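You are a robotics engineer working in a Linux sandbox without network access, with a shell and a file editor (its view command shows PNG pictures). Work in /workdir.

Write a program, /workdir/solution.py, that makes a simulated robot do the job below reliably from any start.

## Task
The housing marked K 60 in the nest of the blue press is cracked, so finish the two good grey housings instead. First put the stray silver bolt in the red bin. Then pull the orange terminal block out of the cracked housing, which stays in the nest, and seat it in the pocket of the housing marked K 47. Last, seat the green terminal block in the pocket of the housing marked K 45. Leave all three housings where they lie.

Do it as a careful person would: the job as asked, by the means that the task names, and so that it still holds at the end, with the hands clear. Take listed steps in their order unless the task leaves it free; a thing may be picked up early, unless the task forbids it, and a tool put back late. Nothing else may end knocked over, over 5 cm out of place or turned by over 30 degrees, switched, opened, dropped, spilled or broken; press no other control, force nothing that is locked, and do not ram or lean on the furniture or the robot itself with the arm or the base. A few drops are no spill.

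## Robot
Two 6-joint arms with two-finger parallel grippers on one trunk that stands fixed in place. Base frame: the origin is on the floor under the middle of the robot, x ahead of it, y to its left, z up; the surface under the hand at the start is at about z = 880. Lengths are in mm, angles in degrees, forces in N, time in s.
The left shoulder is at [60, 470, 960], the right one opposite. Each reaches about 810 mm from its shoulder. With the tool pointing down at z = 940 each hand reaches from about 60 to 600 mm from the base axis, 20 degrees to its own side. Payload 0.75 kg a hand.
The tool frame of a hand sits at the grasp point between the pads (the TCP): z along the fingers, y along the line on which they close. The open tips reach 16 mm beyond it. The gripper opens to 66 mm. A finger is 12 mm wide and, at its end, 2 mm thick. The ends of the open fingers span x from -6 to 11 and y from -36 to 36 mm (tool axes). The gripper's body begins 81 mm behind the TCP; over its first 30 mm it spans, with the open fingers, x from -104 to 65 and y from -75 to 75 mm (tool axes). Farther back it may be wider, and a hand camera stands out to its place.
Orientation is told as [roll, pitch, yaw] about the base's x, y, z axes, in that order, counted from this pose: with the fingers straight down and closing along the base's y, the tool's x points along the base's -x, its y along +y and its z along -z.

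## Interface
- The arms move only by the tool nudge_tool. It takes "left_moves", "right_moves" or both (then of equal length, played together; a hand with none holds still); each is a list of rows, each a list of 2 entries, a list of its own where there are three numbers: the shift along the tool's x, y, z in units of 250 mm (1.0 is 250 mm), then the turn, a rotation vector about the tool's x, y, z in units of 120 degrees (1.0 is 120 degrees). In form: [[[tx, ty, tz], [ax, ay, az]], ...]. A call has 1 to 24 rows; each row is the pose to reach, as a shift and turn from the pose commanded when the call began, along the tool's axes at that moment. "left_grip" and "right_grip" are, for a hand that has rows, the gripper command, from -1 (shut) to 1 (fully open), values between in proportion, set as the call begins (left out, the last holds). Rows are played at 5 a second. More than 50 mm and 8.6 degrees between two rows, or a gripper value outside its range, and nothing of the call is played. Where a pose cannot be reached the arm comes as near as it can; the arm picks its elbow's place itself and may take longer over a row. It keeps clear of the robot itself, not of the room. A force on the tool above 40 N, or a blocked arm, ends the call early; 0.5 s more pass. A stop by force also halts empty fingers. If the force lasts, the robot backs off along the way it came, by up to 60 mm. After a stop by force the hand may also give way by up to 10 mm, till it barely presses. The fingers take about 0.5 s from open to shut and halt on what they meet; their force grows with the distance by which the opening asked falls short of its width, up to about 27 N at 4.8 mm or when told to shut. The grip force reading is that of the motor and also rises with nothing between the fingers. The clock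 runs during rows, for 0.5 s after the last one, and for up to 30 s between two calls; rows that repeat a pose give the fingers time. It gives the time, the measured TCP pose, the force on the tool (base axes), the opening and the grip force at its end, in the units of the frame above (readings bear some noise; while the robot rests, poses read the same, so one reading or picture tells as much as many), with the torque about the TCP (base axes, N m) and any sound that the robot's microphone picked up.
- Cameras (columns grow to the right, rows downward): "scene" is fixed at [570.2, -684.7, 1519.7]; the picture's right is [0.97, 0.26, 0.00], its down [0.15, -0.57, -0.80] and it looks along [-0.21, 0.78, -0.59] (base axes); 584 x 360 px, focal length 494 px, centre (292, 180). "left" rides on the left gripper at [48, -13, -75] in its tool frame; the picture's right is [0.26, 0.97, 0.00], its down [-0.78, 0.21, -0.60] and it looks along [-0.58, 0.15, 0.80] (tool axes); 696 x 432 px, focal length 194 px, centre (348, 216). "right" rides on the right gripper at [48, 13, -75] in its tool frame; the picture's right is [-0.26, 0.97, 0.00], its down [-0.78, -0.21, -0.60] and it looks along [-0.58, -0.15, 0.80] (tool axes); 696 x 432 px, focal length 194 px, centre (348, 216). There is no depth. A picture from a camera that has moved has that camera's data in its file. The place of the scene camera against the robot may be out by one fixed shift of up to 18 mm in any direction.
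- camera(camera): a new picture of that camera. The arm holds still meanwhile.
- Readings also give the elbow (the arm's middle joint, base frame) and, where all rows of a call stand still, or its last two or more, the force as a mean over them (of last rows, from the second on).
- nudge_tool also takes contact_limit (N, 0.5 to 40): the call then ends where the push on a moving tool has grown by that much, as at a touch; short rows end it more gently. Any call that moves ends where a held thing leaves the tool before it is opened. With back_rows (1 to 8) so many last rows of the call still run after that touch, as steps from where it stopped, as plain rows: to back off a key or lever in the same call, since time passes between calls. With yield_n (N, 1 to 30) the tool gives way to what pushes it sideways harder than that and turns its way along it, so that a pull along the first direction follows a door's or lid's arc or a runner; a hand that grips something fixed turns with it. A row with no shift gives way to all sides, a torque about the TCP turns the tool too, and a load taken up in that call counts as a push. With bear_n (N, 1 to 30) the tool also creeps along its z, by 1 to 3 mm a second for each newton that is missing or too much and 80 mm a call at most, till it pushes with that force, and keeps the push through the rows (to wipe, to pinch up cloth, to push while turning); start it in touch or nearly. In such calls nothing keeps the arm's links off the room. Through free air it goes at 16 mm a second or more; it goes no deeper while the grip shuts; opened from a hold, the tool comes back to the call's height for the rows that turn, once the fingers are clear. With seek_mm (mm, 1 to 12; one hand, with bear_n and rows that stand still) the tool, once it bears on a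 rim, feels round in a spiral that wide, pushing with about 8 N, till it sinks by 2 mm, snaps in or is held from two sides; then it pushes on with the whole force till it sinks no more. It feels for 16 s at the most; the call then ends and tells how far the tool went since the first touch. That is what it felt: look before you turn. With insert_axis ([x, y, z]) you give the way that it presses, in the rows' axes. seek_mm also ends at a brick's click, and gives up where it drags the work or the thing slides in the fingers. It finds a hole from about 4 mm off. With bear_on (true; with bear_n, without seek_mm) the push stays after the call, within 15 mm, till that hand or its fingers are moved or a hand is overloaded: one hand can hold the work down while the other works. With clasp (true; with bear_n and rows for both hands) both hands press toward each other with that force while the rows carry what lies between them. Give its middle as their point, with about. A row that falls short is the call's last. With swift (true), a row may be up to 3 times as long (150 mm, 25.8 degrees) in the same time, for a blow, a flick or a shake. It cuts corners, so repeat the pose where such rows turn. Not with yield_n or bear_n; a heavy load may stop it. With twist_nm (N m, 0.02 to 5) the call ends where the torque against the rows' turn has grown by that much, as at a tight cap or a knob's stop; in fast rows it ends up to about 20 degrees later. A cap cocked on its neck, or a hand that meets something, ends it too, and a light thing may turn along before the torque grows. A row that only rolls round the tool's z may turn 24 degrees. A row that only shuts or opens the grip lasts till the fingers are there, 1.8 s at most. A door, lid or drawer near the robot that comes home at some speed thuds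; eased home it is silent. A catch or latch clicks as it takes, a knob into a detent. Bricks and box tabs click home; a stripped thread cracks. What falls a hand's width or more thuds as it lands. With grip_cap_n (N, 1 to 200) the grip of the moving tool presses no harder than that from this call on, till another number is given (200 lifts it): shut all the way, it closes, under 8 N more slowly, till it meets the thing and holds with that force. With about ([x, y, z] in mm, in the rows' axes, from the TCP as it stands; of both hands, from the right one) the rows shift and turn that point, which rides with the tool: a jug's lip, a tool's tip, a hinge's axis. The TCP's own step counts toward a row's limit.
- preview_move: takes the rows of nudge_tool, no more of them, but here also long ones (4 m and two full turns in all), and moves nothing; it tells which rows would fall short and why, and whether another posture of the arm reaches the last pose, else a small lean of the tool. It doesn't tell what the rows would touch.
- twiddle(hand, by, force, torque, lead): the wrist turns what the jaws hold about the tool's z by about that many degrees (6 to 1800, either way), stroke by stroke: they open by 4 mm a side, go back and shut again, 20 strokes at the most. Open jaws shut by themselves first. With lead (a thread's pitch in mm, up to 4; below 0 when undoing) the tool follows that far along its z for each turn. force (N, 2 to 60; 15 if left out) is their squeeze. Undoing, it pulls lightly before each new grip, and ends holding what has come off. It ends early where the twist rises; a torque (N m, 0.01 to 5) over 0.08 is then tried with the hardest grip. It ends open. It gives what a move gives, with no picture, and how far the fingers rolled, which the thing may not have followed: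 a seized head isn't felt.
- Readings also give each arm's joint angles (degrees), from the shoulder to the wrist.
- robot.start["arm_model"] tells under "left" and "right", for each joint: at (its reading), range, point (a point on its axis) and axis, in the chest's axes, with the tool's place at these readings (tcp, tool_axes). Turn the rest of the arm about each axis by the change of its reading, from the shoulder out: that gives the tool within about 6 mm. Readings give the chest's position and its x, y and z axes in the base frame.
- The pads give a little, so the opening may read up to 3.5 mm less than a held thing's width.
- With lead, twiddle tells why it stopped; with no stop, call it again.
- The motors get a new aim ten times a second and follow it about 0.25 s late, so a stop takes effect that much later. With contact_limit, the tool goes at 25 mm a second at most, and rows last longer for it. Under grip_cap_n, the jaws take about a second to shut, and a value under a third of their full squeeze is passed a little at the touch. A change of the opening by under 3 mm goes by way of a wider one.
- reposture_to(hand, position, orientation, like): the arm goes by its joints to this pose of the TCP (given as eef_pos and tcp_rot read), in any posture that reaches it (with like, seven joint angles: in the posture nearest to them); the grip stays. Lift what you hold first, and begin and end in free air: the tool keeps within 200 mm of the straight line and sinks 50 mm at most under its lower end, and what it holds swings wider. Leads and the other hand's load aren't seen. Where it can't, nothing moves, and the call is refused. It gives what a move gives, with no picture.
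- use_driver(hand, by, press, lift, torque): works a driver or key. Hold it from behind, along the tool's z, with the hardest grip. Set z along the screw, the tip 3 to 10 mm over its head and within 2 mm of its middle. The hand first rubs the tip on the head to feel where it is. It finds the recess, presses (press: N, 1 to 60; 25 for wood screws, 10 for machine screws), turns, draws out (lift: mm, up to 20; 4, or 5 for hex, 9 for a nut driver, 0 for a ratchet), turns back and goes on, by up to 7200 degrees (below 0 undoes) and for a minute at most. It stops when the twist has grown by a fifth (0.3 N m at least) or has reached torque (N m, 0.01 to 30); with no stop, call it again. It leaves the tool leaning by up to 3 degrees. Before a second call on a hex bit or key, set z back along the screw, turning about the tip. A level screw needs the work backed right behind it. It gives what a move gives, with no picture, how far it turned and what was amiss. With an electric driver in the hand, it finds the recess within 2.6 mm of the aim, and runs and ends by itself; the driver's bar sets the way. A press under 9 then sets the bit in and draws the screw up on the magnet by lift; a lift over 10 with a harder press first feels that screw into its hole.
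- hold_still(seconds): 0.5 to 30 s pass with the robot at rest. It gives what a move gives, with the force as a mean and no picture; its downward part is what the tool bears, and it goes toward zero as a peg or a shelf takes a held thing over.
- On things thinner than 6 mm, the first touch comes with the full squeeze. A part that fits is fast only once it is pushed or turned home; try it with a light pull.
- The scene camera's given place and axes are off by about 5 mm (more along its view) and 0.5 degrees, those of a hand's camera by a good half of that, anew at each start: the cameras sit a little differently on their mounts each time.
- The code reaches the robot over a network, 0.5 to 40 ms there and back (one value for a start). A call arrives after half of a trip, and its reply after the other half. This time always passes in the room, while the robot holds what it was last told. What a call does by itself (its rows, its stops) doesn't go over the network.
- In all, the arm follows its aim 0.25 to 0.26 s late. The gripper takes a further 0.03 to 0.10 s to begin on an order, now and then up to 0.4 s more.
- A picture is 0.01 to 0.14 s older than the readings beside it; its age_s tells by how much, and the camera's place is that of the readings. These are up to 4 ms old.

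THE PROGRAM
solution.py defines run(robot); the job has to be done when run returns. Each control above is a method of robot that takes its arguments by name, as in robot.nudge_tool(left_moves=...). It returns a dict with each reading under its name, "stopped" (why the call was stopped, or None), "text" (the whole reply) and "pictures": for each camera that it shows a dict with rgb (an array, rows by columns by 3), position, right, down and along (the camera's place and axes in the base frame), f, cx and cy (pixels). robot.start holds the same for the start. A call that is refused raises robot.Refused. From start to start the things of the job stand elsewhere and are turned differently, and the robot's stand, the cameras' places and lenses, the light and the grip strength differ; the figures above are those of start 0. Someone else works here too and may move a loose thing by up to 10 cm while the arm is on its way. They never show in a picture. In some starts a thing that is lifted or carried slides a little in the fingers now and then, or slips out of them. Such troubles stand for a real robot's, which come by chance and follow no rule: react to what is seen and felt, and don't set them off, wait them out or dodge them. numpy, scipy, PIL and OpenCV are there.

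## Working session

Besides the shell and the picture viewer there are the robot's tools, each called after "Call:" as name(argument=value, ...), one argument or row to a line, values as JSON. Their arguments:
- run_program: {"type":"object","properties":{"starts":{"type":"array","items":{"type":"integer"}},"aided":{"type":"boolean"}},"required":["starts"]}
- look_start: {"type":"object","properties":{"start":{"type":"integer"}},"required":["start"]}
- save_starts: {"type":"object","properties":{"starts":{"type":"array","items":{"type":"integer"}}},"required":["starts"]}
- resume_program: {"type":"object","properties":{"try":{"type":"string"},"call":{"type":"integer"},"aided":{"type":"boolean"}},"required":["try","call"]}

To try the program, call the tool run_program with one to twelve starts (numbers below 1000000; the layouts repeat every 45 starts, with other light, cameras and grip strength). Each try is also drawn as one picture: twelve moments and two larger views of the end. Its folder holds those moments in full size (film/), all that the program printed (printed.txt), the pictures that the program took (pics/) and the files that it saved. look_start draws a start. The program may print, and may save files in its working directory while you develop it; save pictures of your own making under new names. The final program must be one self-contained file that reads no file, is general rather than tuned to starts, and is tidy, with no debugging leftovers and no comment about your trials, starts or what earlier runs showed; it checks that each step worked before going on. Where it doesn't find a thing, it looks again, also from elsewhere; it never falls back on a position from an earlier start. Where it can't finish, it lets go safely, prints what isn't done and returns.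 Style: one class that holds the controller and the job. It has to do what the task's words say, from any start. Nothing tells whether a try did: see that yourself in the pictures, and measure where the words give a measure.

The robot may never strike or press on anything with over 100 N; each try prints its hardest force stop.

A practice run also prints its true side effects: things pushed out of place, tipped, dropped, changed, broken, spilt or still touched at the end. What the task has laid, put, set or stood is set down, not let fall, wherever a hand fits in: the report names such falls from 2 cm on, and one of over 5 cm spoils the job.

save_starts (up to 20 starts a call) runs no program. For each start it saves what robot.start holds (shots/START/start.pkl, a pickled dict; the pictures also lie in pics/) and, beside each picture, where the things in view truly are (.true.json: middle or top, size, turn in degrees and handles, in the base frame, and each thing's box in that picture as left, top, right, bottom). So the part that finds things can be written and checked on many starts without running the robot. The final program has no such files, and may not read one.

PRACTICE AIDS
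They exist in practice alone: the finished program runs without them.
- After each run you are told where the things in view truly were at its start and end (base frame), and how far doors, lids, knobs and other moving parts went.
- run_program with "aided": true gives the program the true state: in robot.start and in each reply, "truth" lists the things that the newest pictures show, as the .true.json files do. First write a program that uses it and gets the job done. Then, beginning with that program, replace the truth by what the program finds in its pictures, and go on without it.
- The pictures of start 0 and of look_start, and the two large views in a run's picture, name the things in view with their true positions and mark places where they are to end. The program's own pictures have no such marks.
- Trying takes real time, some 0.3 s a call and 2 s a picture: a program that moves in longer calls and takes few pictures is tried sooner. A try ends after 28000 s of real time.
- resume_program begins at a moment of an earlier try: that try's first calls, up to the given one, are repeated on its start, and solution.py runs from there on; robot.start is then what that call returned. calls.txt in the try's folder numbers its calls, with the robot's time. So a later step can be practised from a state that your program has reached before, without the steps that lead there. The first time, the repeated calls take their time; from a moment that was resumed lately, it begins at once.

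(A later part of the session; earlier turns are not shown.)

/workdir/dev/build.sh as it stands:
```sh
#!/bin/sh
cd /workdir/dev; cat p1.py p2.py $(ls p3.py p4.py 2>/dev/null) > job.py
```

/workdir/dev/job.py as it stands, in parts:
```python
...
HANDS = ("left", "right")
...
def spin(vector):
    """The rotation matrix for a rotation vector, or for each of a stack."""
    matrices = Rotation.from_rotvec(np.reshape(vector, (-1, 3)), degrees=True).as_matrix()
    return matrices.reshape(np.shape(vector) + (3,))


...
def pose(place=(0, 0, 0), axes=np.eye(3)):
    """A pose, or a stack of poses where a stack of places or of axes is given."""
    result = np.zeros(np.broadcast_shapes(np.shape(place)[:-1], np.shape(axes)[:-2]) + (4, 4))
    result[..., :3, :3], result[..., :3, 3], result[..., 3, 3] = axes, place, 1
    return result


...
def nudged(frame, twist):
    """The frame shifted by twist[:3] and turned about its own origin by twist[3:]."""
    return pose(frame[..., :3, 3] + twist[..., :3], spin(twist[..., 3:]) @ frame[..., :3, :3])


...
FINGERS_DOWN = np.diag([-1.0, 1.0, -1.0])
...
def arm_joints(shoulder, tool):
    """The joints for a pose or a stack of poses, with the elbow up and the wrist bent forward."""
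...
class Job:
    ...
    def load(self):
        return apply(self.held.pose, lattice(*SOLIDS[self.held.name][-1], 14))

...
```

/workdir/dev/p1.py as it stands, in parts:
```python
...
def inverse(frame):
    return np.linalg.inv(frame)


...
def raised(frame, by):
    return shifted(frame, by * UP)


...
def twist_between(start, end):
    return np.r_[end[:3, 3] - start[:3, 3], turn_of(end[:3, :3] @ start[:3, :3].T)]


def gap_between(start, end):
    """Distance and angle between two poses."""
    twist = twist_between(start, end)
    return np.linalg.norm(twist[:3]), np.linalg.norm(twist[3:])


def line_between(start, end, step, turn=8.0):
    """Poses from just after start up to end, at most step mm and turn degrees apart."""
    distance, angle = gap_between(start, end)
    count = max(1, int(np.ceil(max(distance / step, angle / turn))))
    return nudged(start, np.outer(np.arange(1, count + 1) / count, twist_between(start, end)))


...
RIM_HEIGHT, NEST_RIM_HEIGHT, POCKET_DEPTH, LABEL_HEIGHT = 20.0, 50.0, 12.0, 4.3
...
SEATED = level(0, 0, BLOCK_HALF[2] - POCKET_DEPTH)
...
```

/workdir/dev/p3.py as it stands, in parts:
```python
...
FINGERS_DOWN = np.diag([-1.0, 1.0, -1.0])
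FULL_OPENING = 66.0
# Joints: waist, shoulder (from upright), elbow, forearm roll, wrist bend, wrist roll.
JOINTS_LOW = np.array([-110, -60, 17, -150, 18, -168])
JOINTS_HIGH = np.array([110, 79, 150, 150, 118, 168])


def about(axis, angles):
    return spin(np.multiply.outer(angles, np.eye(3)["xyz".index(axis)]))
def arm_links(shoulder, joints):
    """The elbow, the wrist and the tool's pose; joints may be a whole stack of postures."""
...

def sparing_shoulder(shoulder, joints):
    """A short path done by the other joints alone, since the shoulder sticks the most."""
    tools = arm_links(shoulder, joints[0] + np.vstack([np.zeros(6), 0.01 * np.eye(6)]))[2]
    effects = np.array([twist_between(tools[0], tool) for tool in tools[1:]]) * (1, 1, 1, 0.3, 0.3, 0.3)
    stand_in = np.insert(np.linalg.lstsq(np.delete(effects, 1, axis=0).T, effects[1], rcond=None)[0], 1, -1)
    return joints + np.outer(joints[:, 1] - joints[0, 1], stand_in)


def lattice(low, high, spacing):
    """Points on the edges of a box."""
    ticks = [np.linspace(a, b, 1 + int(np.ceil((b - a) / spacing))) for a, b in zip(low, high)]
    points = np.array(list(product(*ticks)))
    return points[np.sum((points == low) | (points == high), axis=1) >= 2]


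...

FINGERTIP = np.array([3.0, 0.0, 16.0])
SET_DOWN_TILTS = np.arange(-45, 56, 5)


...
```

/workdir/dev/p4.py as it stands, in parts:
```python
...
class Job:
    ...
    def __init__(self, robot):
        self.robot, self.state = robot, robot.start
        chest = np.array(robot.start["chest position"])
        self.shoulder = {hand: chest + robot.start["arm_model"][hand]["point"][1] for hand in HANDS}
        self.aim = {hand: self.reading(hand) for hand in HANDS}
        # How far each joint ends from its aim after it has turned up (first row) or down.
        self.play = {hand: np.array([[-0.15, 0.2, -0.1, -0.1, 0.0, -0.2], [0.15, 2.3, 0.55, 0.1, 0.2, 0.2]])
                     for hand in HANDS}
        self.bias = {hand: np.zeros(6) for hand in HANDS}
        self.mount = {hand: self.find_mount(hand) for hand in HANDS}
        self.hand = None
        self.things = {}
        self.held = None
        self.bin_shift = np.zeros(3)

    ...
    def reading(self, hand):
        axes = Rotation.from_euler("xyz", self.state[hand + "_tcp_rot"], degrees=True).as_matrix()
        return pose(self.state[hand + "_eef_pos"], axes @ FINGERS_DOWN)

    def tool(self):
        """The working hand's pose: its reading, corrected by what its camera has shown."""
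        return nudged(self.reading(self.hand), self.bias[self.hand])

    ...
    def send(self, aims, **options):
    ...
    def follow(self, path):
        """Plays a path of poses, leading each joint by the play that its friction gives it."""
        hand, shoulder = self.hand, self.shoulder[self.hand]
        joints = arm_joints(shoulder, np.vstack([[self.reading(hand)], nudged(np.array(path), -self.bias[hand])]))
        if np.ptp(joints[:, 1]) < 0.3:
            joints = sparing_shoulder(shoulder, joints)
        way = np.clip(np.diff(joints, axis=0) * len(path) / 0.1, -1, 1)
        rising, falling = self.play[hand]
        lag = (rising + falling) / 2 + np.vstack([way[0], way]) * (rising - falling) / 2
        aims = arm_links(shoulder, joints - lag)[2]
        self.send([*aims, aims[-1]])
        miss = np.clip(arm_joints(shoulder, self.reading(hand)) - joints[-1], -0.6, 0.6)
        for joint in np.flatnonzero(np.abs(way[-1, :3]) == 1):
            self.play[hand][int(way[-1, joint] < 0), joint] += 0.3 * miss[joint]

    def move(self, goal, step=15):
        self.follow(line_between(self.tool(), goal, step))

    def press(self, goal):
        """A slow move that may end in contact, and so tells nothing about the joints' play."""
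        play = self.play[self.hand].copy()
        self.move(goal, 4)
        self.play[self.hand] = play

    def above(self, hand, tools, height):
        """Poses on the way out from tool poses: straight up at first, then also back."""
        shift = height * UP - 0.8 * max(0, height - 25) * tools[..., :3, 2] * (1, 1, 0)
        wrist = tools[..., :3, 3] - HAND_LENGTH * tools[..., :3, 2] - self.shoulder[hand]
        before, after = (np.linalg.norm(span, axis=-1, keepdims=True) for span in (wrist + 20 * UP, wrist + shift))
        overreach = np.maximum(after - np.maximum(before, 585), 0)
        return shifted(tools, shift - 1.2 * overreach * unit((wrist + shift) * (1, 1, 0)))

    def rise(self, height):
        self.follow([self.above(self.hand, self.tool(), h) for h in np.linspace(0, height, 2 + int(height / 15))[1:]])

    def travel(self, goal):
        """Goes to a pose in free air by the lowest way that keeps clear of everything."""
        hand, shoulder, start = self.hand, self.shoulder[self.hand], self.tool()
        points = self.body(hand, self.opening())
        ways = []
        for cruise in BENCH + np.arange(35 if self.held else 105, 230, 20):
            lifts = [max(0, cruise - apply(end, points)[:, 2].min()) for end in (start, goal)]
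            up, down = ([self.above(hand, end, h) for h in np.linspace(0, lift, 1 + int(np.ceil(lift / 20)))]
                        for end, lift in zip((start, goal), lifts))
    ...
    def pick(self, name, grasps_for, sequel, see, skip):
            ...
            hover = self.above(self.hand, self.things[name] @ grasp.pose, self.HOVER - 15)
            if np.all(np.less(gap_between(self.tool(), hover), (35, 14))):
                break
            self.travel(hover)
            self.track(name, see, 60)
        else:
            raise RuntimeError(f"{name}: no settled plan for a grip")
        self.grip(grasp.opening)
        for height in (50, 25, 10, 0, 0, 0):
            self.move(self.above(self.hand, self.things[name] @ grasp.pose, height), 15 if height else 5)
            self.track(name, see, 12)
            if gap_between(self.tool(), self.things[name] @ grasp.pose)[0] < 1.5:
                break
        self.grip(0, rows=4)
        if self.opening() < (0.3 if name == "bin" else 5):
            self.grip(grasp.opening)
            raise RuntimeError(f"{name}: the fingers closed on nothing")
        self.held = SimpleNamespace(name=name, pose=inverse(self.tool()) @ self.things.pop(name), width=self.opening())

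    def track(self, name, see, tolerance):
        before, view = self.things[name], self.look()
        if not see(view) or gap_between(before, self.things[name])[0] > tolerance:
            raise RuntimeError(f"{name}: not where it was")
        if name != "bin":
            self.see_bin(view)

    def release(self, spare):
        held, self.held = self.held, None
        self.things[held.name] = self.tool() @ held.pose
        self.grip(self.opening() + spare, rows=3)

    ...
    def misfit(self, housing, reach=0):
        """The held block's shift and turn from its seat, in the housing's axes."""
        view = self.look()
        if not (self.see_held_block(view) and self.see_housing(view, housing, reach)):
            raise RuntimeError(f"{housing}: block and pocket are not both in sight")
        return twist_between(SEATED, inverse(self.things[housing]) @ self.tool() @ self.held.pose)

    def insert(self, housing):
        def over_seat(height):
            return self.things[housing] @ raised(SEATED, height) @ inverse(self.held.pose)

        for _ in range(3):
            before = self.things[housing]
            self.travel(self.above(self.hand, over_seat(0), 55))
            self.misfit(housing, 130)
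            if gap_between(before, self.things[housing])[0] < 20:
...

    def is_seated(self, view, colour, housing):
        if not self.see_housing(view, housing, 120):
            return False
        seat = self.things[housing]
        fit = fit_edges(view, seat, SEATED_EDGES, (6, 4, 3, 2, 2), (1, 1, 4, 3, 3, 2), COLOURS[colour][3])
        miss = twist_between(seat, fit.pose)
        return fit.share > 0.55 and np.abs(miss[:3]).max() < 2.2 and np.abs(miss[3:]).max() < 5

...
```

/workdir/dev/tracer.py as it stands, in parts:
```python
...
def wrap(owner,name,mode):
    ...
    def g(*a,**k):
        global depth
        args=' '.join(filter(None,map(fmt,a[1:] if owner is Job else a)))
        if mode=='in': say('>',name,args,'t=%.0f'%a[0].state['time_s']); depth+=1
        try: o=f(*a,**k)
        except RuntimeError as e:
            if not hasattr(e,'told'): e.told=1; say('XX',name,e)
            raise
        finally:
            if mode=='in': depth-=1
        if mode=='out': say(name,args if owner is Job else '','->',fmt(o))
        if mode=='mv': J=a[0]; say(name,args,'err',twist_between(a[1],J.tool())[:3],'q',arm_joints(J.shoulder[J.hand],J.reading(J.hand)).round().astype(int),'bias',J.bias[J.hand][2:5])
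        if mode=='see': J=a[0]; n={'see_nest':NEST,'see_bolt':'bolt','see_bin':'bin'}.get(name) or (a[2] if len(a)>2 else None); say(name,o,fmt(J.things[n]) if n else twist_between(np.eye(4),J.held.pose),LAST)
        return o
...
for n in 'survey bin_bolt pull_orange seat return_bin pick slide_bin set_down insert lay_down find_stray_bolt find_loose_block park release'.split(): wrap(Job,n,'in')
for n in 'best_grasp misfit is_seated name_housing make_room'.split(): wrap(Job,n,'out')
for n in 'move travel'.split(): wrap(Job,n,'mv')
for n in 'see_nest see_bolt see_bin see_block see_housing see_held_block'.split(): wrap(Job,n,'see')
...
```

```bash
cd /workdir/dev; cat > t10.py <<'E'
import pickle,sys,numpy as np
from job import *
from scipy.optimize import least_squares
np.set_printoptions(suppress=True,linewidth=250,precision=2)
log=pickle.load(open(sys.argv[1]+'/log.pkl','rb'))
st=log[0][2]
def rd(s,h): return pose(s[h+'_eef_pos'],Rotation.from_euler('xyz',s[h+'_tcp_rot'],degrees=True).as_matrix()@FINGERS_DOWN)
sh={h:np.array(st['chest position'])+st['arm_model'][h]['point'][1] for h in HANDS}
h='right'; aim=nudged(rd(st,h),np.array([-1.83,-2.68,7.74,0.88,-0.46,-0.01]))
print(log[101][2]['text'])
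for i,(n,kw,o) in enumerate(log[:150]):
    if n=='nudge_tool' and h+'_moves' in kw:
        rows=np.array([aim@pose(np.array(t)*250,spin(np.array(r)*120)) for t,r in kw[h+'_moves']]); aim=rows[-1]
        qa=arm_joints(sh[h],rows); 
        if i>96: print(i,len(rows),'qa',qa[-1],'q-qa',arm_joints(sh[h],rd(o,h))-qa[-1],'rep',o[h+'_joint angles'],o[h+'_tcp_rot'])
    elif i>96 and n=='camera' and h+'_joint angles' in o: print(i,'cam',o[h+'_joint angles'],o[h+'_tcp_rot'])
E
python t10.py ../runs/013_start8
```

```text
time_s: 148.7
left_eef_pos: [306.8, 473.4, 1130.7]
left_tcp_rot: [2.3, -3.1, 0.2]
left_contact_force: [0.5, -0.6, 0.3]
left_moment: [-0.01, 0.01, 0.02]
left_opening: 66.3
left_finger_force: 0.0
left_joint angles: [1.1, -21.7, 0.0, 98.3, -2.4, 100.4, 0.9]
left_elbow: [5.7, 470.3, 1260.3]
right_eef_pos: [417.9, -256.2, 941.6]
right_tcp_rot: [2.3, -16.4, 85.8]
right_contact_force: [18.5, 6.9, 0.0]
right_moment: [0.01, 0.36, 0.06]
right_opening: 26.0
right_finger_force: 21.3
right_joint angles: [23.5, 10.9, 0.0, 100.6, 17.4, 63.8, -69.8]
right_elbow: [165.7, -422.9, 1240.6]
right joints allow a turn about the tool's z of: [240.0, -100.0]
chest position: [0.2, 0.0, 960.1]
chest axes: [[1.0, 0.0, 0.0], [0.0, 1.0, 0.0], [0.0, 0.0, 1.0]]
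97 4 qa [ 23.03  21.9   87.39  17.75  66.95 -69.6 ] q-qa [-0.13  0.49 -0.13 -0.01  0.2  -0.12] rep [22.9, 11.2, 0.0, 98.4, 17.7, 67.2, -69.8] [3.8, -16.4, 85.6]
99 5 qa [ 23.26  22.3   89.64  17.96  64.04 -70.13] q-qa [-0.3   0.52 -0.45  0.14  0.32 -0.07] rep [22.9, 11.6, 0.0, 100.3, 18.1, 64.5, -70.3] [3.4, -16.6, 85.3]
101 3 qa [ 23.55  19.59  89.93  17.33  63.52 -69.43] q-qa [-0.08  2.55 -0.48  0.08  0.28 -0.33] rep [23.5, 10.9, 0.0, 100.6, 17.4, 63.8, -69.8] [2.3, -16.4, 85.8]
103 3 qa [ 23.17  21.98  89.99  17.51  63.61 -69.63] q-qa [ 0.2   0.42 -0.26  0.09 -0.06 -0.27] rep [23.4, 11.2, 0.0, 100.9, 17.5, 63.6, -69.9] [2.6, -16.4, 85.6]
105 3 qa [ 23.62  20.78  89.21  17.22  63.39 -69.28] q-qa [-0.12  1.6   0.33  0.27  0.15 -0.49] rep [23.5, 11.2, 0.0, 100.7, 17.4, 63.6, -69.7] [2.4, -16.4, 85.7]
107 3 qa [ 23.16  20.76  90.1   17.58  63.41 -69.64] q-qa [ 0.05  1.63 -0.38  0.08  0.04 -0.35] rep [23.2, 11.2, 0.0, 100.9, 17.6, 63.5, -69.9] [2.5, -16.5, 85.5]
109 3 qa [ 23.31  22.26  88.62  17.73  64.22 -69.85] q-qa [-0.09  0.53  0.51  0.21 -0.12 -0.29] rep [23.2, 11.6, 0.0, 100.3, 17.8, 64.1, -70.1] [3.0, -16.6, 85.6]
111 5 qa [ 23.57  21.15  90.98  17.67  61.95 -69.91] q-qa [-0.24  1.46 -0.66  0.43  0.54 -0.29] rep [23.4, 11.4, 0.0, 101.5, 18.1, 62.5, -70.2] [2.5, -16.8, 85.4]
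113 4 qa [ 23.33  22.59  91.18  17.84  61.58 -70.3 ] q-qa [ 0.03 -0.04 -0.59  0.42  0.14 -0.03] rep [23.4, 11.3, 0.0, 101.8, 18.2, 61.8, -70.3] [2.0, -17.1, 85.4]
115 3 qa [ 23.62  19.3   89.6   17.42  62.69 -69.56] q-qa [-0.12  2.55  0.31  0.24  0.03 -0.07] rep [23.5, 10.6, 0.0, 101.1, 17.6, 62.7, -69.7] [1.6, -16.9, 85.5]
117 3 qa [ 23.33  20.25  90.89  17.69  62.13 -70.46] q-qa [ 0.15  1.57 -0.32  0.17 -0.04 -0.12] rep [23.5, 10.6, 0.0, 101.7, 17.8, 62.1, -70.6] [1.4, -17.0, 86.2]
119 3 qa [ 23.05  22.11  89.    17.92  63.92 -70.06] q-qa [ 0.07  0.39  0.72  0.18 -0.37 -0.54] rep [23.1, 11.3, 0.0, 100.9, 18.0, 63.6, -70.6] [2.7, -16.8, 85.8]
121 3 qa [ 23.66  20.91  88.94  17.23  63.52 -69.48] q-qa [-0.12  1.52  0.78  0.13 -0.28 -0.54] rep [23.6, 11.3, 0.0, 100.8, 17.3, 63.4, -70.0] [2.2, -16.3, 86.0]
123 3 qa [ 23.28  20.86  89.18  17.43  63.64 -69.64] q-qa [-0.01  1.55  0.53  0.   -0.18 -0.37] rep [23.2, 11.3, 0.0, 100.8, 17.4, 63.6, -70.1] [2.4, -16.3, 85.7]
125 4 qa [ 23.35  22.45  90.9   18.21  62.1  -70.63] q-qa [-0.1   0.29 -0.72 -0.05  0.64 -0.07] rep [23.2, 11.5, 0.0, 101.4, 18.1, 62.8, -70.7] [2.6, -16.8, 85.8]
127 4 qa [ 23.63  22.66  91.11  17.65  61.54 -70.21] q-qa [-0.3   0.08 -0.63  0.62  0.15 -0.54] rep [23.4, 11.5, 0.0, 101.7, 18.1, 61.7, -70.7] [1.9, -17.1, 85.8]
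129 3 qa [ 24.16  21.14  88.45  16.03  63.96 -68.9 ] q-qa [-0.2   1.51  0.98  0.08 -0.48 -0.38] rep [24.0, 11.5, 0.0, 100.6, 16.0, 63.5, -69.2] [2.0, -15.2, 86.3]
131 3 qa [ 24.43  21.06  88.27  15.45  64.07 -68.11] q-qa [-0.1   1.59  0.76  0.2  -0.37 -0.6 ] rep [24.3, 11.4, 0.0, 100.2, 15.6, 63.8, -68.7] [1.8, -14.9, 86.4]
133 3 qa [ 24.38  21.06  89.5   15.49  63.69 -68.06] q-qa [-0.03  1.6  -0.27  0.07 -0.21 -0.06] rep [24.4, 11.4, 0.0, 100.4, 15.5, 63.5, -68.1] [1.9, -14.8, 85.8]
135 3 qa [ 24.35  21.08  88.3   15.39  63.94 -67.97] q-qa [ 0.04  1.57  0.38 -0.12 -0.14  0.07] rep [24.4, 11.4, 0.0, 99.9, 15.2, 63.8, -67.9] [1.6, -14.7, 85.9]
137 3 qa [ 24.02  22.64  87.81  15.99  64.92 -68.67] q-qa [ 0.19  0.37  0.55 -0.07 -0.22  0.1 ] rep [24.2, 11.8, 0.0, 99.5, 15.9, 64.7, -68.6] [2.6, -14.9, 86.1]
139 3 qa [ 24.23  21.44  88.88  15.58  64.6  -68.05] q-qa [-0.05  1.56 -0.49  0.36  0.12 -0.28] rep [24.2, 11.8, 0.0, 99.5, 15.9, 64.8, -68.3] [2.7, -14.9, 85.8]
141 5 qa [ 24.52  21.41  90.38  15.52  62.31 -68.27] q-qa [-0.02  1.42 -0.56  0.34  0.31  0.07] rep [24.5, 11.6, 0.0, 101.0, 15.8, 62.7, -68.2] [1.9, -15.0, 85.7]
143 4 qa [ 24.21  22.91  90.59  15.69  61.91 -69.1 ] q-qa [ 0.11 -0.11 -0.66  0.6   0.24  0.01] rep [24.3, 11.6, 0.0, 101.2, 16.2, 62.1, -69.1] [1.5, -15.5, 86.2]
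145 3 qa [ 24.08  19.67  88.96  15.77  63.23 -68.42] q-qa [ 0.18  2.54  0.37 -0.03  0.03  0.11] rep [24.3, 10.9, 0.0, 100.6, 15.7, 63.2, -68.3] [1.4, -15.2, 85.9]
147 3 qa [ 24.23  20.66  90.18  15.78  62.64 -68.26] q-qa [ 0.03  1.45 -0.13  0.1  -0.12 -0.16] rep [24.3, 10.9, 0.0, 101.2, 15.8, 62.6, -68.4] [1.3, -15.3, 85.8]
149 3 qa [ 24.52  20.55  89.37  15.47  62.54 -68.11] q-qa [-0.09  1.59  0.59  0.18 -0.2  -0.21] rep [24.4, 10.9, 0.0, 101.2, 15.6, 62.3, -68.3] [1.0, -15.2, 86.0]
```

```bash
cd /workdir/dev; cat > t10.py <<'E'
import pickle,sys,numpy as np
from job import *
from scipy.optimize import least_squares
import matplotlib; matplotlib.use('Agg'); import matplotlib.pyplot as plt
E
python -c "import matplotlib" ; cat plot.py | head -30
```

```text
import numpy as np,cv2
def plot(series,w=900,h=200,title=''):
    im=np.full((h,w,3),255,np.uint8); X=np.concatenate([s[0] for s in series]); Y=np.concatenate([s[1] for s in series])
    fx=lambda x:(40+(np.array(x)-X.min())/np.ptp(X)*(w-50)); fy=lambda y:(h-15-(np.array(y)-Y.min())/(np.ptp(Y)+1e-9)*(h-30))
    st=10**np.floor(np.log10(np.ptp(Y)+1e-9)); st=st/2 if np.ptp(Y)/st<4 else st
    for y in np.arange(np.ceil(Y.min()/st)*st,Y.max(),st):
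        cv2.line(im,(40,int(fy(y))),(w,int(fy(y))),(225,225,225)); cv2.putText(im,'%.3g'%y,(0,int(fy(y))+4),0,.4,(0,0,0))
    for s,c in zip(series,[(200,0,0),(0,0,220),(0,150,0),(0,0,0),(200,0,200),(0,150,200)]):
        P=np.stack([fx(s[0]),fy(s[1])],1).astype(np.int32); cv2.polylines(im,[P],False,c,1,cv2.LINE_AA)
        for p in P: cv2.circle(im,tuple(p),1,c,-1)
    cv2.putText(im,title+' x %.1f..%.1f'%(X.min(),X.max()),(50,12),0,.45,(0,0,0)); return imTraceback (most recent call last):
  File "<string>", line 1, in <module>
    import matplotlib
ModuleNotFoundError: No module named 'matplotlib'
```

```bash
cd /workdir/dev; cat > t10.py <<'E'
import pickle,sys,numpy as np
from job import *
np.set_printoptions(suppress=True,linewidth=250,precision=2)
log=pickle.load(open(sys.argv[1]+'/log.pkl','rb'))
st=log[0][2]
def rd(s,h): return pose(s[h+'_eef_pos'],Rotation.from_euler('xyz',s[h+'_tcp_rot'],degrees=True).as_matrix()@FINGERS_DOWN)
sh={h:np.array(st['chest position'])+st['arm_model'][h]['point'][1] for h in HANDS}
D={'right':[-1.83,-2.68,7.74,0.88,-0.46,-0.01],'left':[-1.16,2.96,4.99,-1.08,-0.61,-0.08]}
ims=[]
for h in HANDS:
    aim=nudged(rd(st,h),np.array(D[h])); q0=arm_joints(sh[h],rd(st,h)); X=[];Y=[]
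    for i,(n,kw,o) in enumerate(log):
        if n=='nudge_tool' and h+'_moves' in kw:
            rows=np.array([aim@pose(np.array(t)*250,spin(np.array(r)*120)) for t,r in kw[h+'_moves']]); aim=rows[-1]
            qa=arm_joints(sh[h],rows); q=arm_joints(sh[h],rd(o,h))
            if o[h+'_eef_pos'][2]>936: X.append(qa[-1]-q0); Y.append(q-qa[-1])
            q0=q
    X=np.array(X);Y=np.array(Y); row=[]
    for j in range(6):
        im=np.full((300,300,3),255,np.uint8); sx=[60,30,40,60,40,60][j]; sy=[150,45,120,150,150,150][j]
        for k in range(-8,9):
            cv2.line(im,(150+k*sx,0),(150+k*sx,300),(220,220,220) if k else (0,0,0)); cv2.line(im,(0,150+k*sy//2),(300,150+k*sy//2),(220,220,220) if k else (0,0,0))
        for x,y in zip(X[:,j],Y[:,j]): cv2.circle(im,(int(150+np.clip(x*sx,-147,147)),int(150-y*sy)),1,(200,0,0),-1)
        row.append(im)
    ims+= [np.hstack(row[:3]),np.hstack(row[3:])]
cv2.imwrite('../view/play.png',np.vstack(ims))
E
python t10.py ../runs/013_start8
```

```text
(no output)
```

View /workdir/view/play.png

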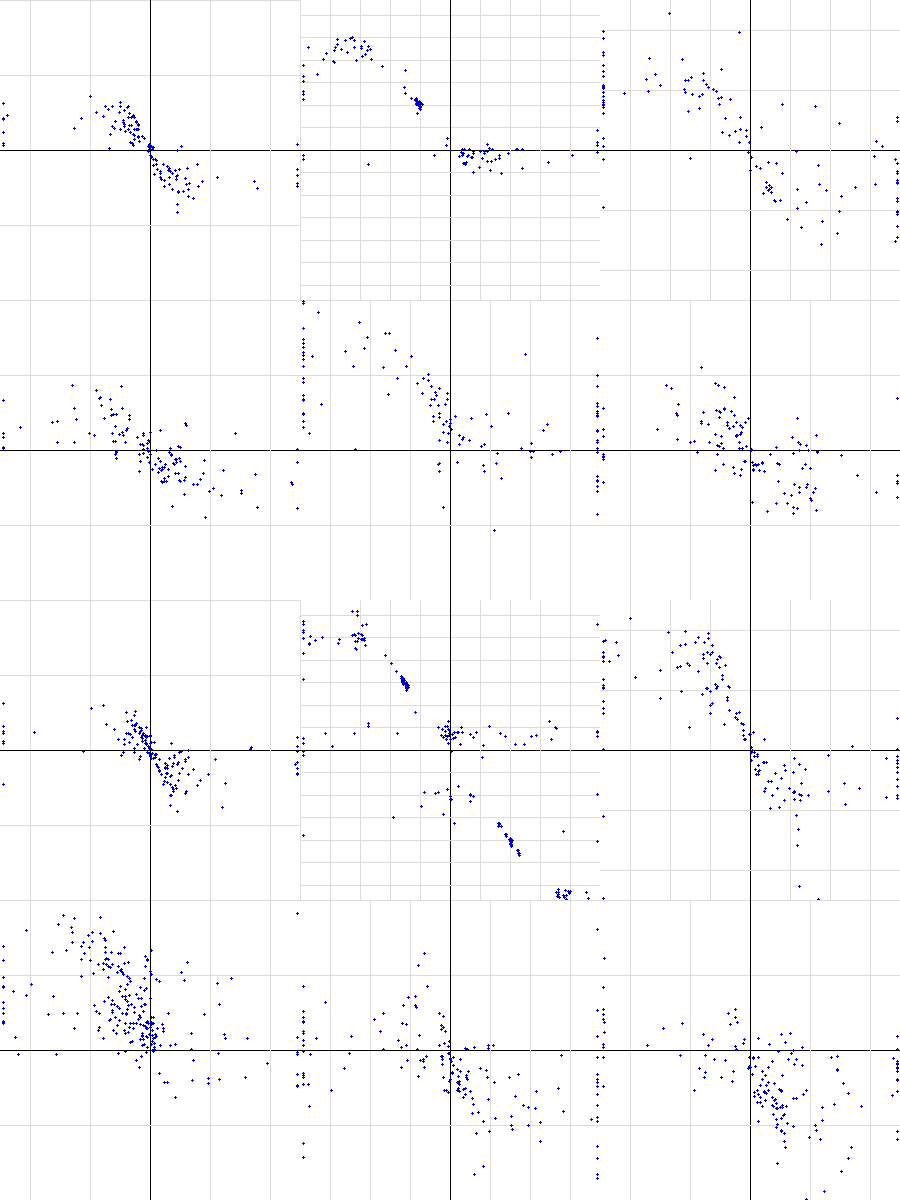

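```bash
cd /workdir; grep -n '!!\|XX' runs/013_start8/trace.txt | cut -c1-400 | head -30; n=$(grep -n 'slipped' runs/013_start8/trace.txt | head -1 | cut -d: -f1); sed -n "$((n-60)),$((n+30))p" runs/013_start8/trace.txt | grep -v see_bin| cut -c1-170
```

```text
273:160    XX insert K 47: the block does not enter the pocket
412:229    XX insert K 47: the block does not enter the pocket
551:298    XX insert K 47: the block does not enter the pocket
665:355    XX misfit K 47: block and pocket are not both in sight
804:424    XX insert K 47: the block does not enter the pocket
847:453    !! nudge_tool ['stopped in row 11 (right hand): the held thing left the tool; the commanded pose is now the measured one']
848:454    XX travel orange: slipped out of the fingers
1020:544    XX insert K 47: the block does not enter the pocket
1159:613    XX insert K 47: the block does not enter the pocket
1258:662    XX insert K 47: the block does not enter the pocket
1481:779    XX insert K 45: the block does not enter the pocket
1616:846    XX insert K 45: the block does not enter the pocket
1755:915    XX insert K 45: the block does not enter the pocket
1894:984    XX insert K 45: the block does not enter the pocket
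2033:1053    XX insert K 45: the block does not enter the pocket
2172:1122    XX insert K 45: the block does not enter the pocket
2218:1145    XX misfit K 45: block and pocket are not both in sight
2397:1241    XX insert K 45: the block does not enter the pocket
2536:1310    XX insert K 45: the block does not enter the pocket
2675:1379    XX insert K 45: the block does not enter the pocket
2814:1448    XX insert K 45: the block does not enter the pocket
417    move <422 -239 934.8 y-95 t147> 6 err [-0.6  1.5 -0.3] q [ 43  42  64 -22  96 -40] bias [ 1.9 -1.2  1.6]
418    see_held_block True [ -2.7   0.6  19.2 171.8  -1.6  50.4] [0.70 78 25]
418    see_housing True <421 -247 900.0 y-93 t0> [0.85 116 50]
418    misfit K 47 -> [-1.3 -0.8 15.5 -0.6  0.3  0.1]
419    move <422 -239 934.6 y-95 t147> 6 err [-0.8  1.4 -0.8] q [ 43  42  64 -22  96 -40] bias [ 1.6 -1.2  1.5]
420    see_held_block True [ -2.9   0.6  19.3 171.5  -1.6  51.1] [0.79 67 25]
420    see_housing True <422 -247 900.0 y-93 t0> [0.81 111 48]
420    misfit K 47 -> [-1.4 -1.  15.2 -0.5  0.9 -0.1]
421    move <422 -239 927.6 y-95 t147> 4 err [0.8 2.3 4.8] q [ 43  42  64 -22  95 -40] bias [ 1.8 -1.1  1.6]
422    see_held_block True [  -3.2    0.3   19.5 -172.     1.3  -52.4] [0.81 69 24]
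422    see_housing True <422 -247 900.0 y-93 t0> [0.83 115 46]
422    misfit K 47 -> [-2.7  0.8 13.7  1.2  2.   0.2]
423    move <423 -239 924.8 y-94 t146> 4 err [2.2 3.4 9.4] q [ 43  43  63 -22  96 -41] bias [ 2.2 -1.1  1.6]
424    see_held_block True [ -2.9   0.4  19.5 172.   -1.3  50.8] [0.82 70 23]
424    see_housing True <422 -247 900.0 y-93 t0> [0.76 108 37]
424    misfit K 47 -> [-4.   2.3 15.1 -0.2  0.7  0.3]
424    XX insert K 47: the block does not enter the pocket
425  > seat orange K 47 t=362
425   > set_down [  60.2 -470.   960.1] t=362
426    travel <425 -382 951.4 y-105 t145> err [-2.   0.8 -1.8] q [ 27  31  81 -24  92 -44] bias [ 1.9 -1.   1.6]
426    > lay_down <423 -389 911.4 y-105 t145> t=366
427     move <423 -389 936.4 y-105 t145> err [-1.4  1.  -2.5] q [ 26  31  83 -25  89 -44] bias [ 1.9 -1.   1.6]
428     move <423 -389 919.4 y-105 t145> 8 err [-2.   1.5 -2.4] q [ 26  32  85 -24  86 -42] bias [ 1.9 -1.   1.6]
429     move <423 -389 910.4 y-105 t145> 4 err [-0.9  2.4  0.3] q [ 26  33  85 -25  85 -42] bias [ 1.9 -1.   1.6]
429     > release 14 t=370
431  > seat orange K 47 t=373
431   > find_loose_block orange t=373
432    travel <422 -394 1011.0 y-165 t180> err [-0.7 -0.4 -0.4] q [11 13 87  2 78 -4] bias [ 1.9 -1.   1.6]
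434    find_block  -> {pose=<419 -395 894.6 y-105 t2> share=0.83 count=92 marks=26.00 cover=0.93 score=2.19 sure=True}
434    see_block True <423 -395 892.9 y-105 t0> [0.23 18 -3]
434   > pick orange (orange) t=378
434    best_grasp orange (orange) -> {hand=right pose=<0 3 18.9 y-90 t180> opening=51.00 cost=-0.42}
434    best_grasp orange (orange,bin) -> {hand=right pose=<0 3 18.9 y-90 t180> opening=51.00 cost=-0.42}
435    travel <426 -396 991.8 y165 t180> err [-0.9  1.4 -0.8] q [10 15 87  2 78 24] bias [ 0.2 -1.3 -0.4]
436    see_block True <422 -396 892.9 y-105 t0> [0.90 100 29]
436    best_grasp orange (orange) -> {hand=right pose=<0 3 18.9 y-90 t180> opening=51.00 cost=-0.69}
436    best_grasp orange (orange,bin) -> {hand=right pose=<0 3 18.9 y-90 t180> opening=51.00 cost=-0.69}
438    move <425 -396 961.8 y165 t180> 15 err [ 0.1  1.9 -0.8] q [10 17 92  2 72 24] bias [ 0.5 -1.3 -0. ]
439    see_block True <422 -395 892.9 y-105 t0> [0.89 99 28]
440    move <425 -396 936.8 y165 t180> 15 err [-0.9  1.6 -0.1] q [11 18 95  2 67 24] bias [ 0.4 -1.1 -0. ]
441    see_block True <422 -395 892.9 y-105 t0> [0.87 97 28]
442    move <425 -396 921.8 y165 t180> 15 err [ 0.2  4.2 -0.2] q [11 19 96  2 64 24] bias [ 0.1 -1.1  0.4]
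443    see_block True <422 -395 892.9 y-105 t0> [0.86 96 29]
444    move <424 -396 911.8 y165 t180> 5 err [ 0.3  3.7 -0.5] q [11 20 97  2 62 25] bias [ 0.1 -1.1  0.4]
445    see_block True <421 -395 892.9 y-105 t0> [0.81 86 28]
446    move <424 -396 911.8 y165 t180> 5 err [-0.8  3.2 -0.3] q [11 20 98  2 62 25] bias [ 0.1 -1.   0.6]
447    see_block True <421 -395 892.9 y-105 t0> [0.88 94 32]
448    move <424 -396 911.8 y165 t180> 5 err [-0.1  3.3 -0.2] q [11 20 98  2 62 24] bias [ 0.1 -1.   0.5]
449    see_block True <421 -395 892.9 y-105 t0> [0.86 92 28]
452   see_held_block True [   2.    -0.2   18.9 -127.   126.5    0.8] [0.22 24 -9]
452   > insert K 47 t=395
453    !! nudge_tool ['stopped in row 11 (right hand): the held thing left the tool; the commanded pose is now the measured one']
454    XX travel orange: slipped out of the fingers
455  > seat orange K 47 t=400
455   > find_loose_block orange t=400
456    travel <433 -284 1011.0 y-150 t180> err [-2.2 -0.5 10.1] q [26 20 75  1 82 -4] bias [ 0.1 -1.   0.6]
458    find_block  -> {pose=<388 -394 893.5 y4 t2> share=0.85 count=66 marks=24.07 cover=0.93 score=2.18 sure=True}
458    see_block True <389 -398 892.9 y4 t0> [0.23 16 -4]
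458   > pick orange (orange) t=404
458    best_grasp orange (orange) -> {hand=right pose=<3 0 18.9 y180 t180> opening=40.60 cost=-0.45}
458    best_grasp orange (orange,bin) -> {hand=right pose=<3 0 18.9 y180 t180> opening=40.60 cost=-0.45}
459    travel <392 -398 991.8 y-176 t180> err [-2.8  1.3  4.4] q [11  7 95  4 76  6] bias [-3.3 -2.5  0.2]
460    find_block  -> {pose=<397 -401 890.7 y4 t0> share=0.93 count=99 marks=29.41 cover=0.88 score=2.30 sure=True}
460    see_block True <398 -401 892.9 y4 t0> [0.13 8 0]
460    best_grasp orange (orange) -> {hand=right pose=<3 0 18.9 y180 t180> opening=40.60 cost=-0.69}
460    best_grasp orange (orange,bin) -> {hand=right pose=<3 0 18.9 y180 t180> opening=40.60 cost=-0.69}
462    move <401 -401 961.8 y-176 t180> 15 err [-1.2 -0.8  6.2] q [ 9 10 98  4 70  4] bias [-1.1 -2.8 -0. ]
463    see_block True <398 -399 892.9 y3 t0> [0.74 79 21]
464    move <401 -399 936.8 y-177 t180> 15 err [0.2 2.  4.5] q [ 11  12 101   3  65   6] bias [-0.9 -1.9  0.5]
465    see_block True <398 -398 892.9 y3 t0> [0.83 89 25]
466    move <401 -398 921.8 y-177 t180> 15 err [-0.6  2.4  4.9] q [ 11  13 102   3  62   6] bias [-0.7 -1.8  0.4]
467    see_block True <398 -398 892.9 y3 t0> [0.82 88 24]
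468    move <401 -398 911.8 y-177 t180> 5 err [0.4 2.9 4.3] q [ 11  15 103   3  60   6] bias [-0.7 -1.7  0.3]
469    see_block True <398 -398 892.9 y3 t0> [0.78 83 24]
470    move <401 -398 911.8 y-177 t180> 5 err [0.8 2.3 2.9] q [ 11  15 103   2  61   7] bias [-0.6 -1.4  0.3]
471    see_block True <398 -398 892.9 y4 t0> [0.83 89 28]
```

```bash
cd /workdir/dev; python - <<'E'
s=open('p3.py').read()
a=s.index('def sparing_shoulder'); b=s.index('def lattice')
s=s[:a]+'''def wrist_turns(shoulder, joints, miss):
    """The turns of the wrist's joints that move the fingertips by x, y and yaw."""
    tips = arm_links(shoulder, joints + 0.01 * np.eye(6)[2:] * (0, 0, 0, 1, 1, 1))[2] @ pose(FINGERTIP)
    effects = np.array([twist_between(tips[0], tip)[[0, 1, 5]] / 0.01 for tip in tips[1:]])
    return np.linalg.solve(effects @ effects.T + 0.05 * np.eye(3), effects @ miss)


'''+s[b:]
s=s.replace('''JOINTS_HIGH = np.array([110, 79, 150, 150, 118, 168])
''','''JOINTS_HIGH = np.array([110, 79, 150, 150, 118, 168])
# How far friction and weight keep each joint from its aim, after it has turned up or down.
JOINT_PLAY = np.array([[-0.18, 0.15, -0.4, -0.15, -0.2, -0.12], [0.18, 2.5, 0.55, 0.15, 0.25, 0.12]])
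''')
s=s.replace('''FINGERTIP = np.array([3.0, 0.0, 16.0])
''','').replace('''FULL_OPENING = 66.0
''','''FINGERTIP = np.array([3.0, 0.0, 16.0])
FULL_OPENING = 66.0
''')
open('p3.py','w').write(s)
s=open('p4.py').read()
a=s.index('        self.aim = {hand: self.reading'); b=s.index('        self.bias = ')
s=s[:a]+'''        self.aim = {hand: arm_links(self.shoulder[hand], self.joints(hand) - JOINT_PLAY.mean(axis=0))[2] for hand in HANDS}
        self.play = {hand: JOINT_PLAY for hand in HANDS}
'''+s[b:]
s=s.replace('''    def tool(self):
''','''    def joints(self, hand):
        return arm_joints(self.shoulder[hand], self.reading(hand))

    def tool(self):
''')
a=s.index('        if np.ptp(joints[:, 1]) < 0.3'); b=s.index('    def above(')
s=s[:a]+'''        way = np.clip(np.diff(joints, axis=0) * len(path) / 0.1, -1, 1)
        rising, falling = self.play[hand]
        lag = (rising + falling) / 2 + np.vstack([way[0], way]) * (rising - falling) / 2
        aims = arm_links(shoulder, joints - lag)[2]
        self.send([*aims, aims[-1]])
        lesson = np.clip(self.joints(hand) - joints[-1], -0.6, 0.6) * (0.2 + np.outer((0.1, -0.1), way[-1]))
        self.play[hand] = np.clip(self.play[hand] + lesson, JOINT_PLAY - 0.7, JOINT_PLAY + 0.7)

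    def move(self, goal, step=15):
        self.follow(line_between(self.tool(), goal, step))

    def press(self, goal):
        """A slow move that may end in contact, and so tells nothing about the joints' play."""
        play = self.play[self.hand]
        self.move(goal, 4)
        self.play[self.hand] = play

    def trim(self, goal, tolerance):
        """Brings the fingertips right over their goal by the wrist alone, which sticks the least."""
        hand, shoulder = self.hand, self.shoulder[self.hand]
        for _ in range(6):
            miss = twist_between(self.tool() @ pose(FINGERTIP), goal @ pose(FINGERTIP))[[0, 1, 5]]
            if np.linalg.norm(miss * (1, 1, 0.3)) < tolerance:
                break
            aim = arm_joints(shoulder, self.aim[hand])
            aim[3:] += 0.8 * wrist_turns(shoulder, aim, np.clip(miss, -2, 2))
            self.send([arm_links(shoulder, aim)[2]])

    def sink(self, depth):
        """Lowers the hand, or leans on what it touches, by the shoulder alone, so that it keeps its aim."""
        hand, shoulder = self.hand, self.shoulder[self.hand]
        aim = arm_joints(shoulder, self.aim[hand])
        aim[1] = max(aim[1], self.joints(hand)[1] - self.play[hand][0, 1])
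        turn = np.degrees(depth / np.linalg.norm(self.tool()[:2, 3] - shoulder[:2])) * np.eye(6)[1]
        self.send(arm_links(shoulder, np.linspace(aim, aim + turn, 4))[2])

'''+s[b:]
s=s.replace('''        for height in (50, 25, 10, 0, 0, 0):
            self.move(self.above(self.hand, self.things[name] @ grasp.pose, height), 15 if height else 5)
            self.track(name, see, 12)
            if gap_between(self.tool(), self.things[name] @ grasp.pose)[0] < 1.5:
                break
''','''        for height in (50, 25, 10, 0, 0):
            self.move(self.above(self.hand, self.things[name] @ grasp.pose, height), 15 if height else 5)
            self.track(name, see, 12)
            if gap_between(self.tool(), self.things[name] @ grasp.pose)[0] < 2.2:
                break
        self.trim(self.things[name] @ grasp.pose, 1.0)
''')
a=s.index('    def insert('); b=s.index('    def is_seated(')
s=s[:a]+'''    def over_seat(self, housing, height):
        return self.things[housing] @ raised(SEATED, height) @ inverse(self.held.pose)

    def enter_pocket(self, housing):
        """Lines the block up just over the rim and lowers it; if it lands there, slides it till it drops in."""
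        self.move(self.over_seat(housing, 28))
        self.misfit(housing, 15)
        self.move(self.over_seat(housing, POCKET_DEPTH + 4), 6)
        miss = self.misfit(housing)
        for _ in range(3):
            if np.abs(miss[:2]).max() > 0.55:
                self.trim(self.over_seat(housing, miss[2]), 0.45)
                miss = self.misfit(housing)
        self.sink(miss[2] - POCKET_DEPTH + 2.5)
        for _ in range(4):
            if self.misfit(housing)[2] < POCKET_DEPTH - 2:
                return True
            self.trim(self.over_seat(housing, POCKET_DEPTH), 0.5)
            self.sink(1.2)
        return False

    def insert(self, housing):
        for _ in range(3):
            before = self.things[housing]
            self.travel(self.above(self.hand, self.over_seat(housing, 0), 55))
            self.misfit(housing, 130)
            if gap_between(before, self.things[housing])[0] < 20:
                break
        if not any(self.enter_pocket(housing) for _ in range(3)):
            raise RuntimeError(f"{housing}: the block does not enter the pocket")
        self.press(self.over_seat(housing, 1))
        for _ in range(4):
            self.sink(3)
            if self.misfit(housing)[2] < 1.2:
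                break
        self.release(6)
        self.move(raised(self.tool(), 20), 7)
        self.rise(30)

'''+s[b:]
open('p4.py','w').write(s)
s=open('tracer.py').read()
s=s.replace("'move travel'","'move travel trim'").replace("'best_grasp misfit","'sink best_grasp misfit")
s=s.replace("        if mode=='see': J=a[0];","        if mode=='see' and (o or name!='see_bin'): J=a[0];")
open('tracer.py','w').write(s)
E
sh build.sh
```

```text
(no output)
```

Call:
run_program(
  starts=[8],
)

```text
start 8: the program ran to its end; ended at 387 s after 246 calls; force stops 0; side effects: none; picture: runs/014_start8/film.png
truly, at the start (base frame, mm): bolt middle [424.0, -210.0, 899.0], turned -118.0 degrees; red reject bin middle [355.0, -64.0, 920.0], turned 144.0 degrees; terminal block middle [658.0, -78.0, 931.0], turned -90.0 degrees; K 47 pocket top [418.0, -259.0, 888.0], turned -90.0 degrees; terminal block middle [524.0, 159.0, 893.0], turned 9.0 degrees; K 45 pocket top [375.0, 171.0, 888.0], turned -55.0 degrees; switch housing middle [397.0, 160.0, 892.0], turned -55.0 degrees; switch housing middle [430.0, -281.0, 892.0], turned -90.0 degrees; press lever middle [679.0, -82.0, 1196.0], turned to -0.0 degrees (shut 0.0, open 70.0); press ram middle [684.0, -127.0, 1074.0], slid to -0.0 (shut -1.0, open 52.0)
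truly, at the end (base frame, mm): bolt middle [356.0, -63.0, 892.0], turned -128.0 degrees; red reject bin middle [355.0, -64.0, 920.0], turned 144.0 degrees; terminal block middle [416.0, -260.0, 901.0], turned -89.0 degrees; K 47 pocket top [415.0, -260.0, 888.0], turned -89.0 degrees; terminal block middle [374.0, 169.0, 910.0], turned -106.0 degrees; K 45 pocket top [375.0, 171.0, 888.0], turned -55.0 degrees; switch housing middle [427.0, -282.0, 892.0], turned -89.0 degrees; test fixture clamp middle [638.0, -563.0, 1064.0], turned to 0.0 degrees (shut 90.0, open 0.0); switch housing middle [397.0, 160.0, 892.0], turned -55.0 degrees; test fixture tilting table middle [693.0, -537.0, 1010.0], turned to 0.0 degrees (shut 0.0, open 65.0)
truly, parts that move: press lever turns from 0 (shut) to 70 (open) degrees: -0 at the start, -0 to -0 on the way, -0 at the end; press ram slides from -1 (shut) to 52 (open) mm: -0 at the start, -0 to -0 on the way, -0 at the end; test fixture clamp turns from 90 (shut) to 0 (open) degrees: 0 at the start, 0 to 0 on the way, 0 at the end; test fixture tilting table turns from 0 (shut) to 65 (open) degrees: 0 at the start, 0 to 0 on the way, 0 at the end; marking die slides from 0 (shut) to 11 (open) mm: -0 at the start, -0 to -0 on the way, -0 at the end
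Setback: green: slipped out of the fingers
Setback: green: not where it was
Setback: green: not where it was
Setback: green: not where it was
Setback: green: not where it was
Setback: green: not where it was
Setback: green: not where it was
Setback: green: not where it was
Setback: green: no hand can get a grip
Setback: green: not where it was
Setback: green: not where it was
Not done: seating the green block in K 45
```

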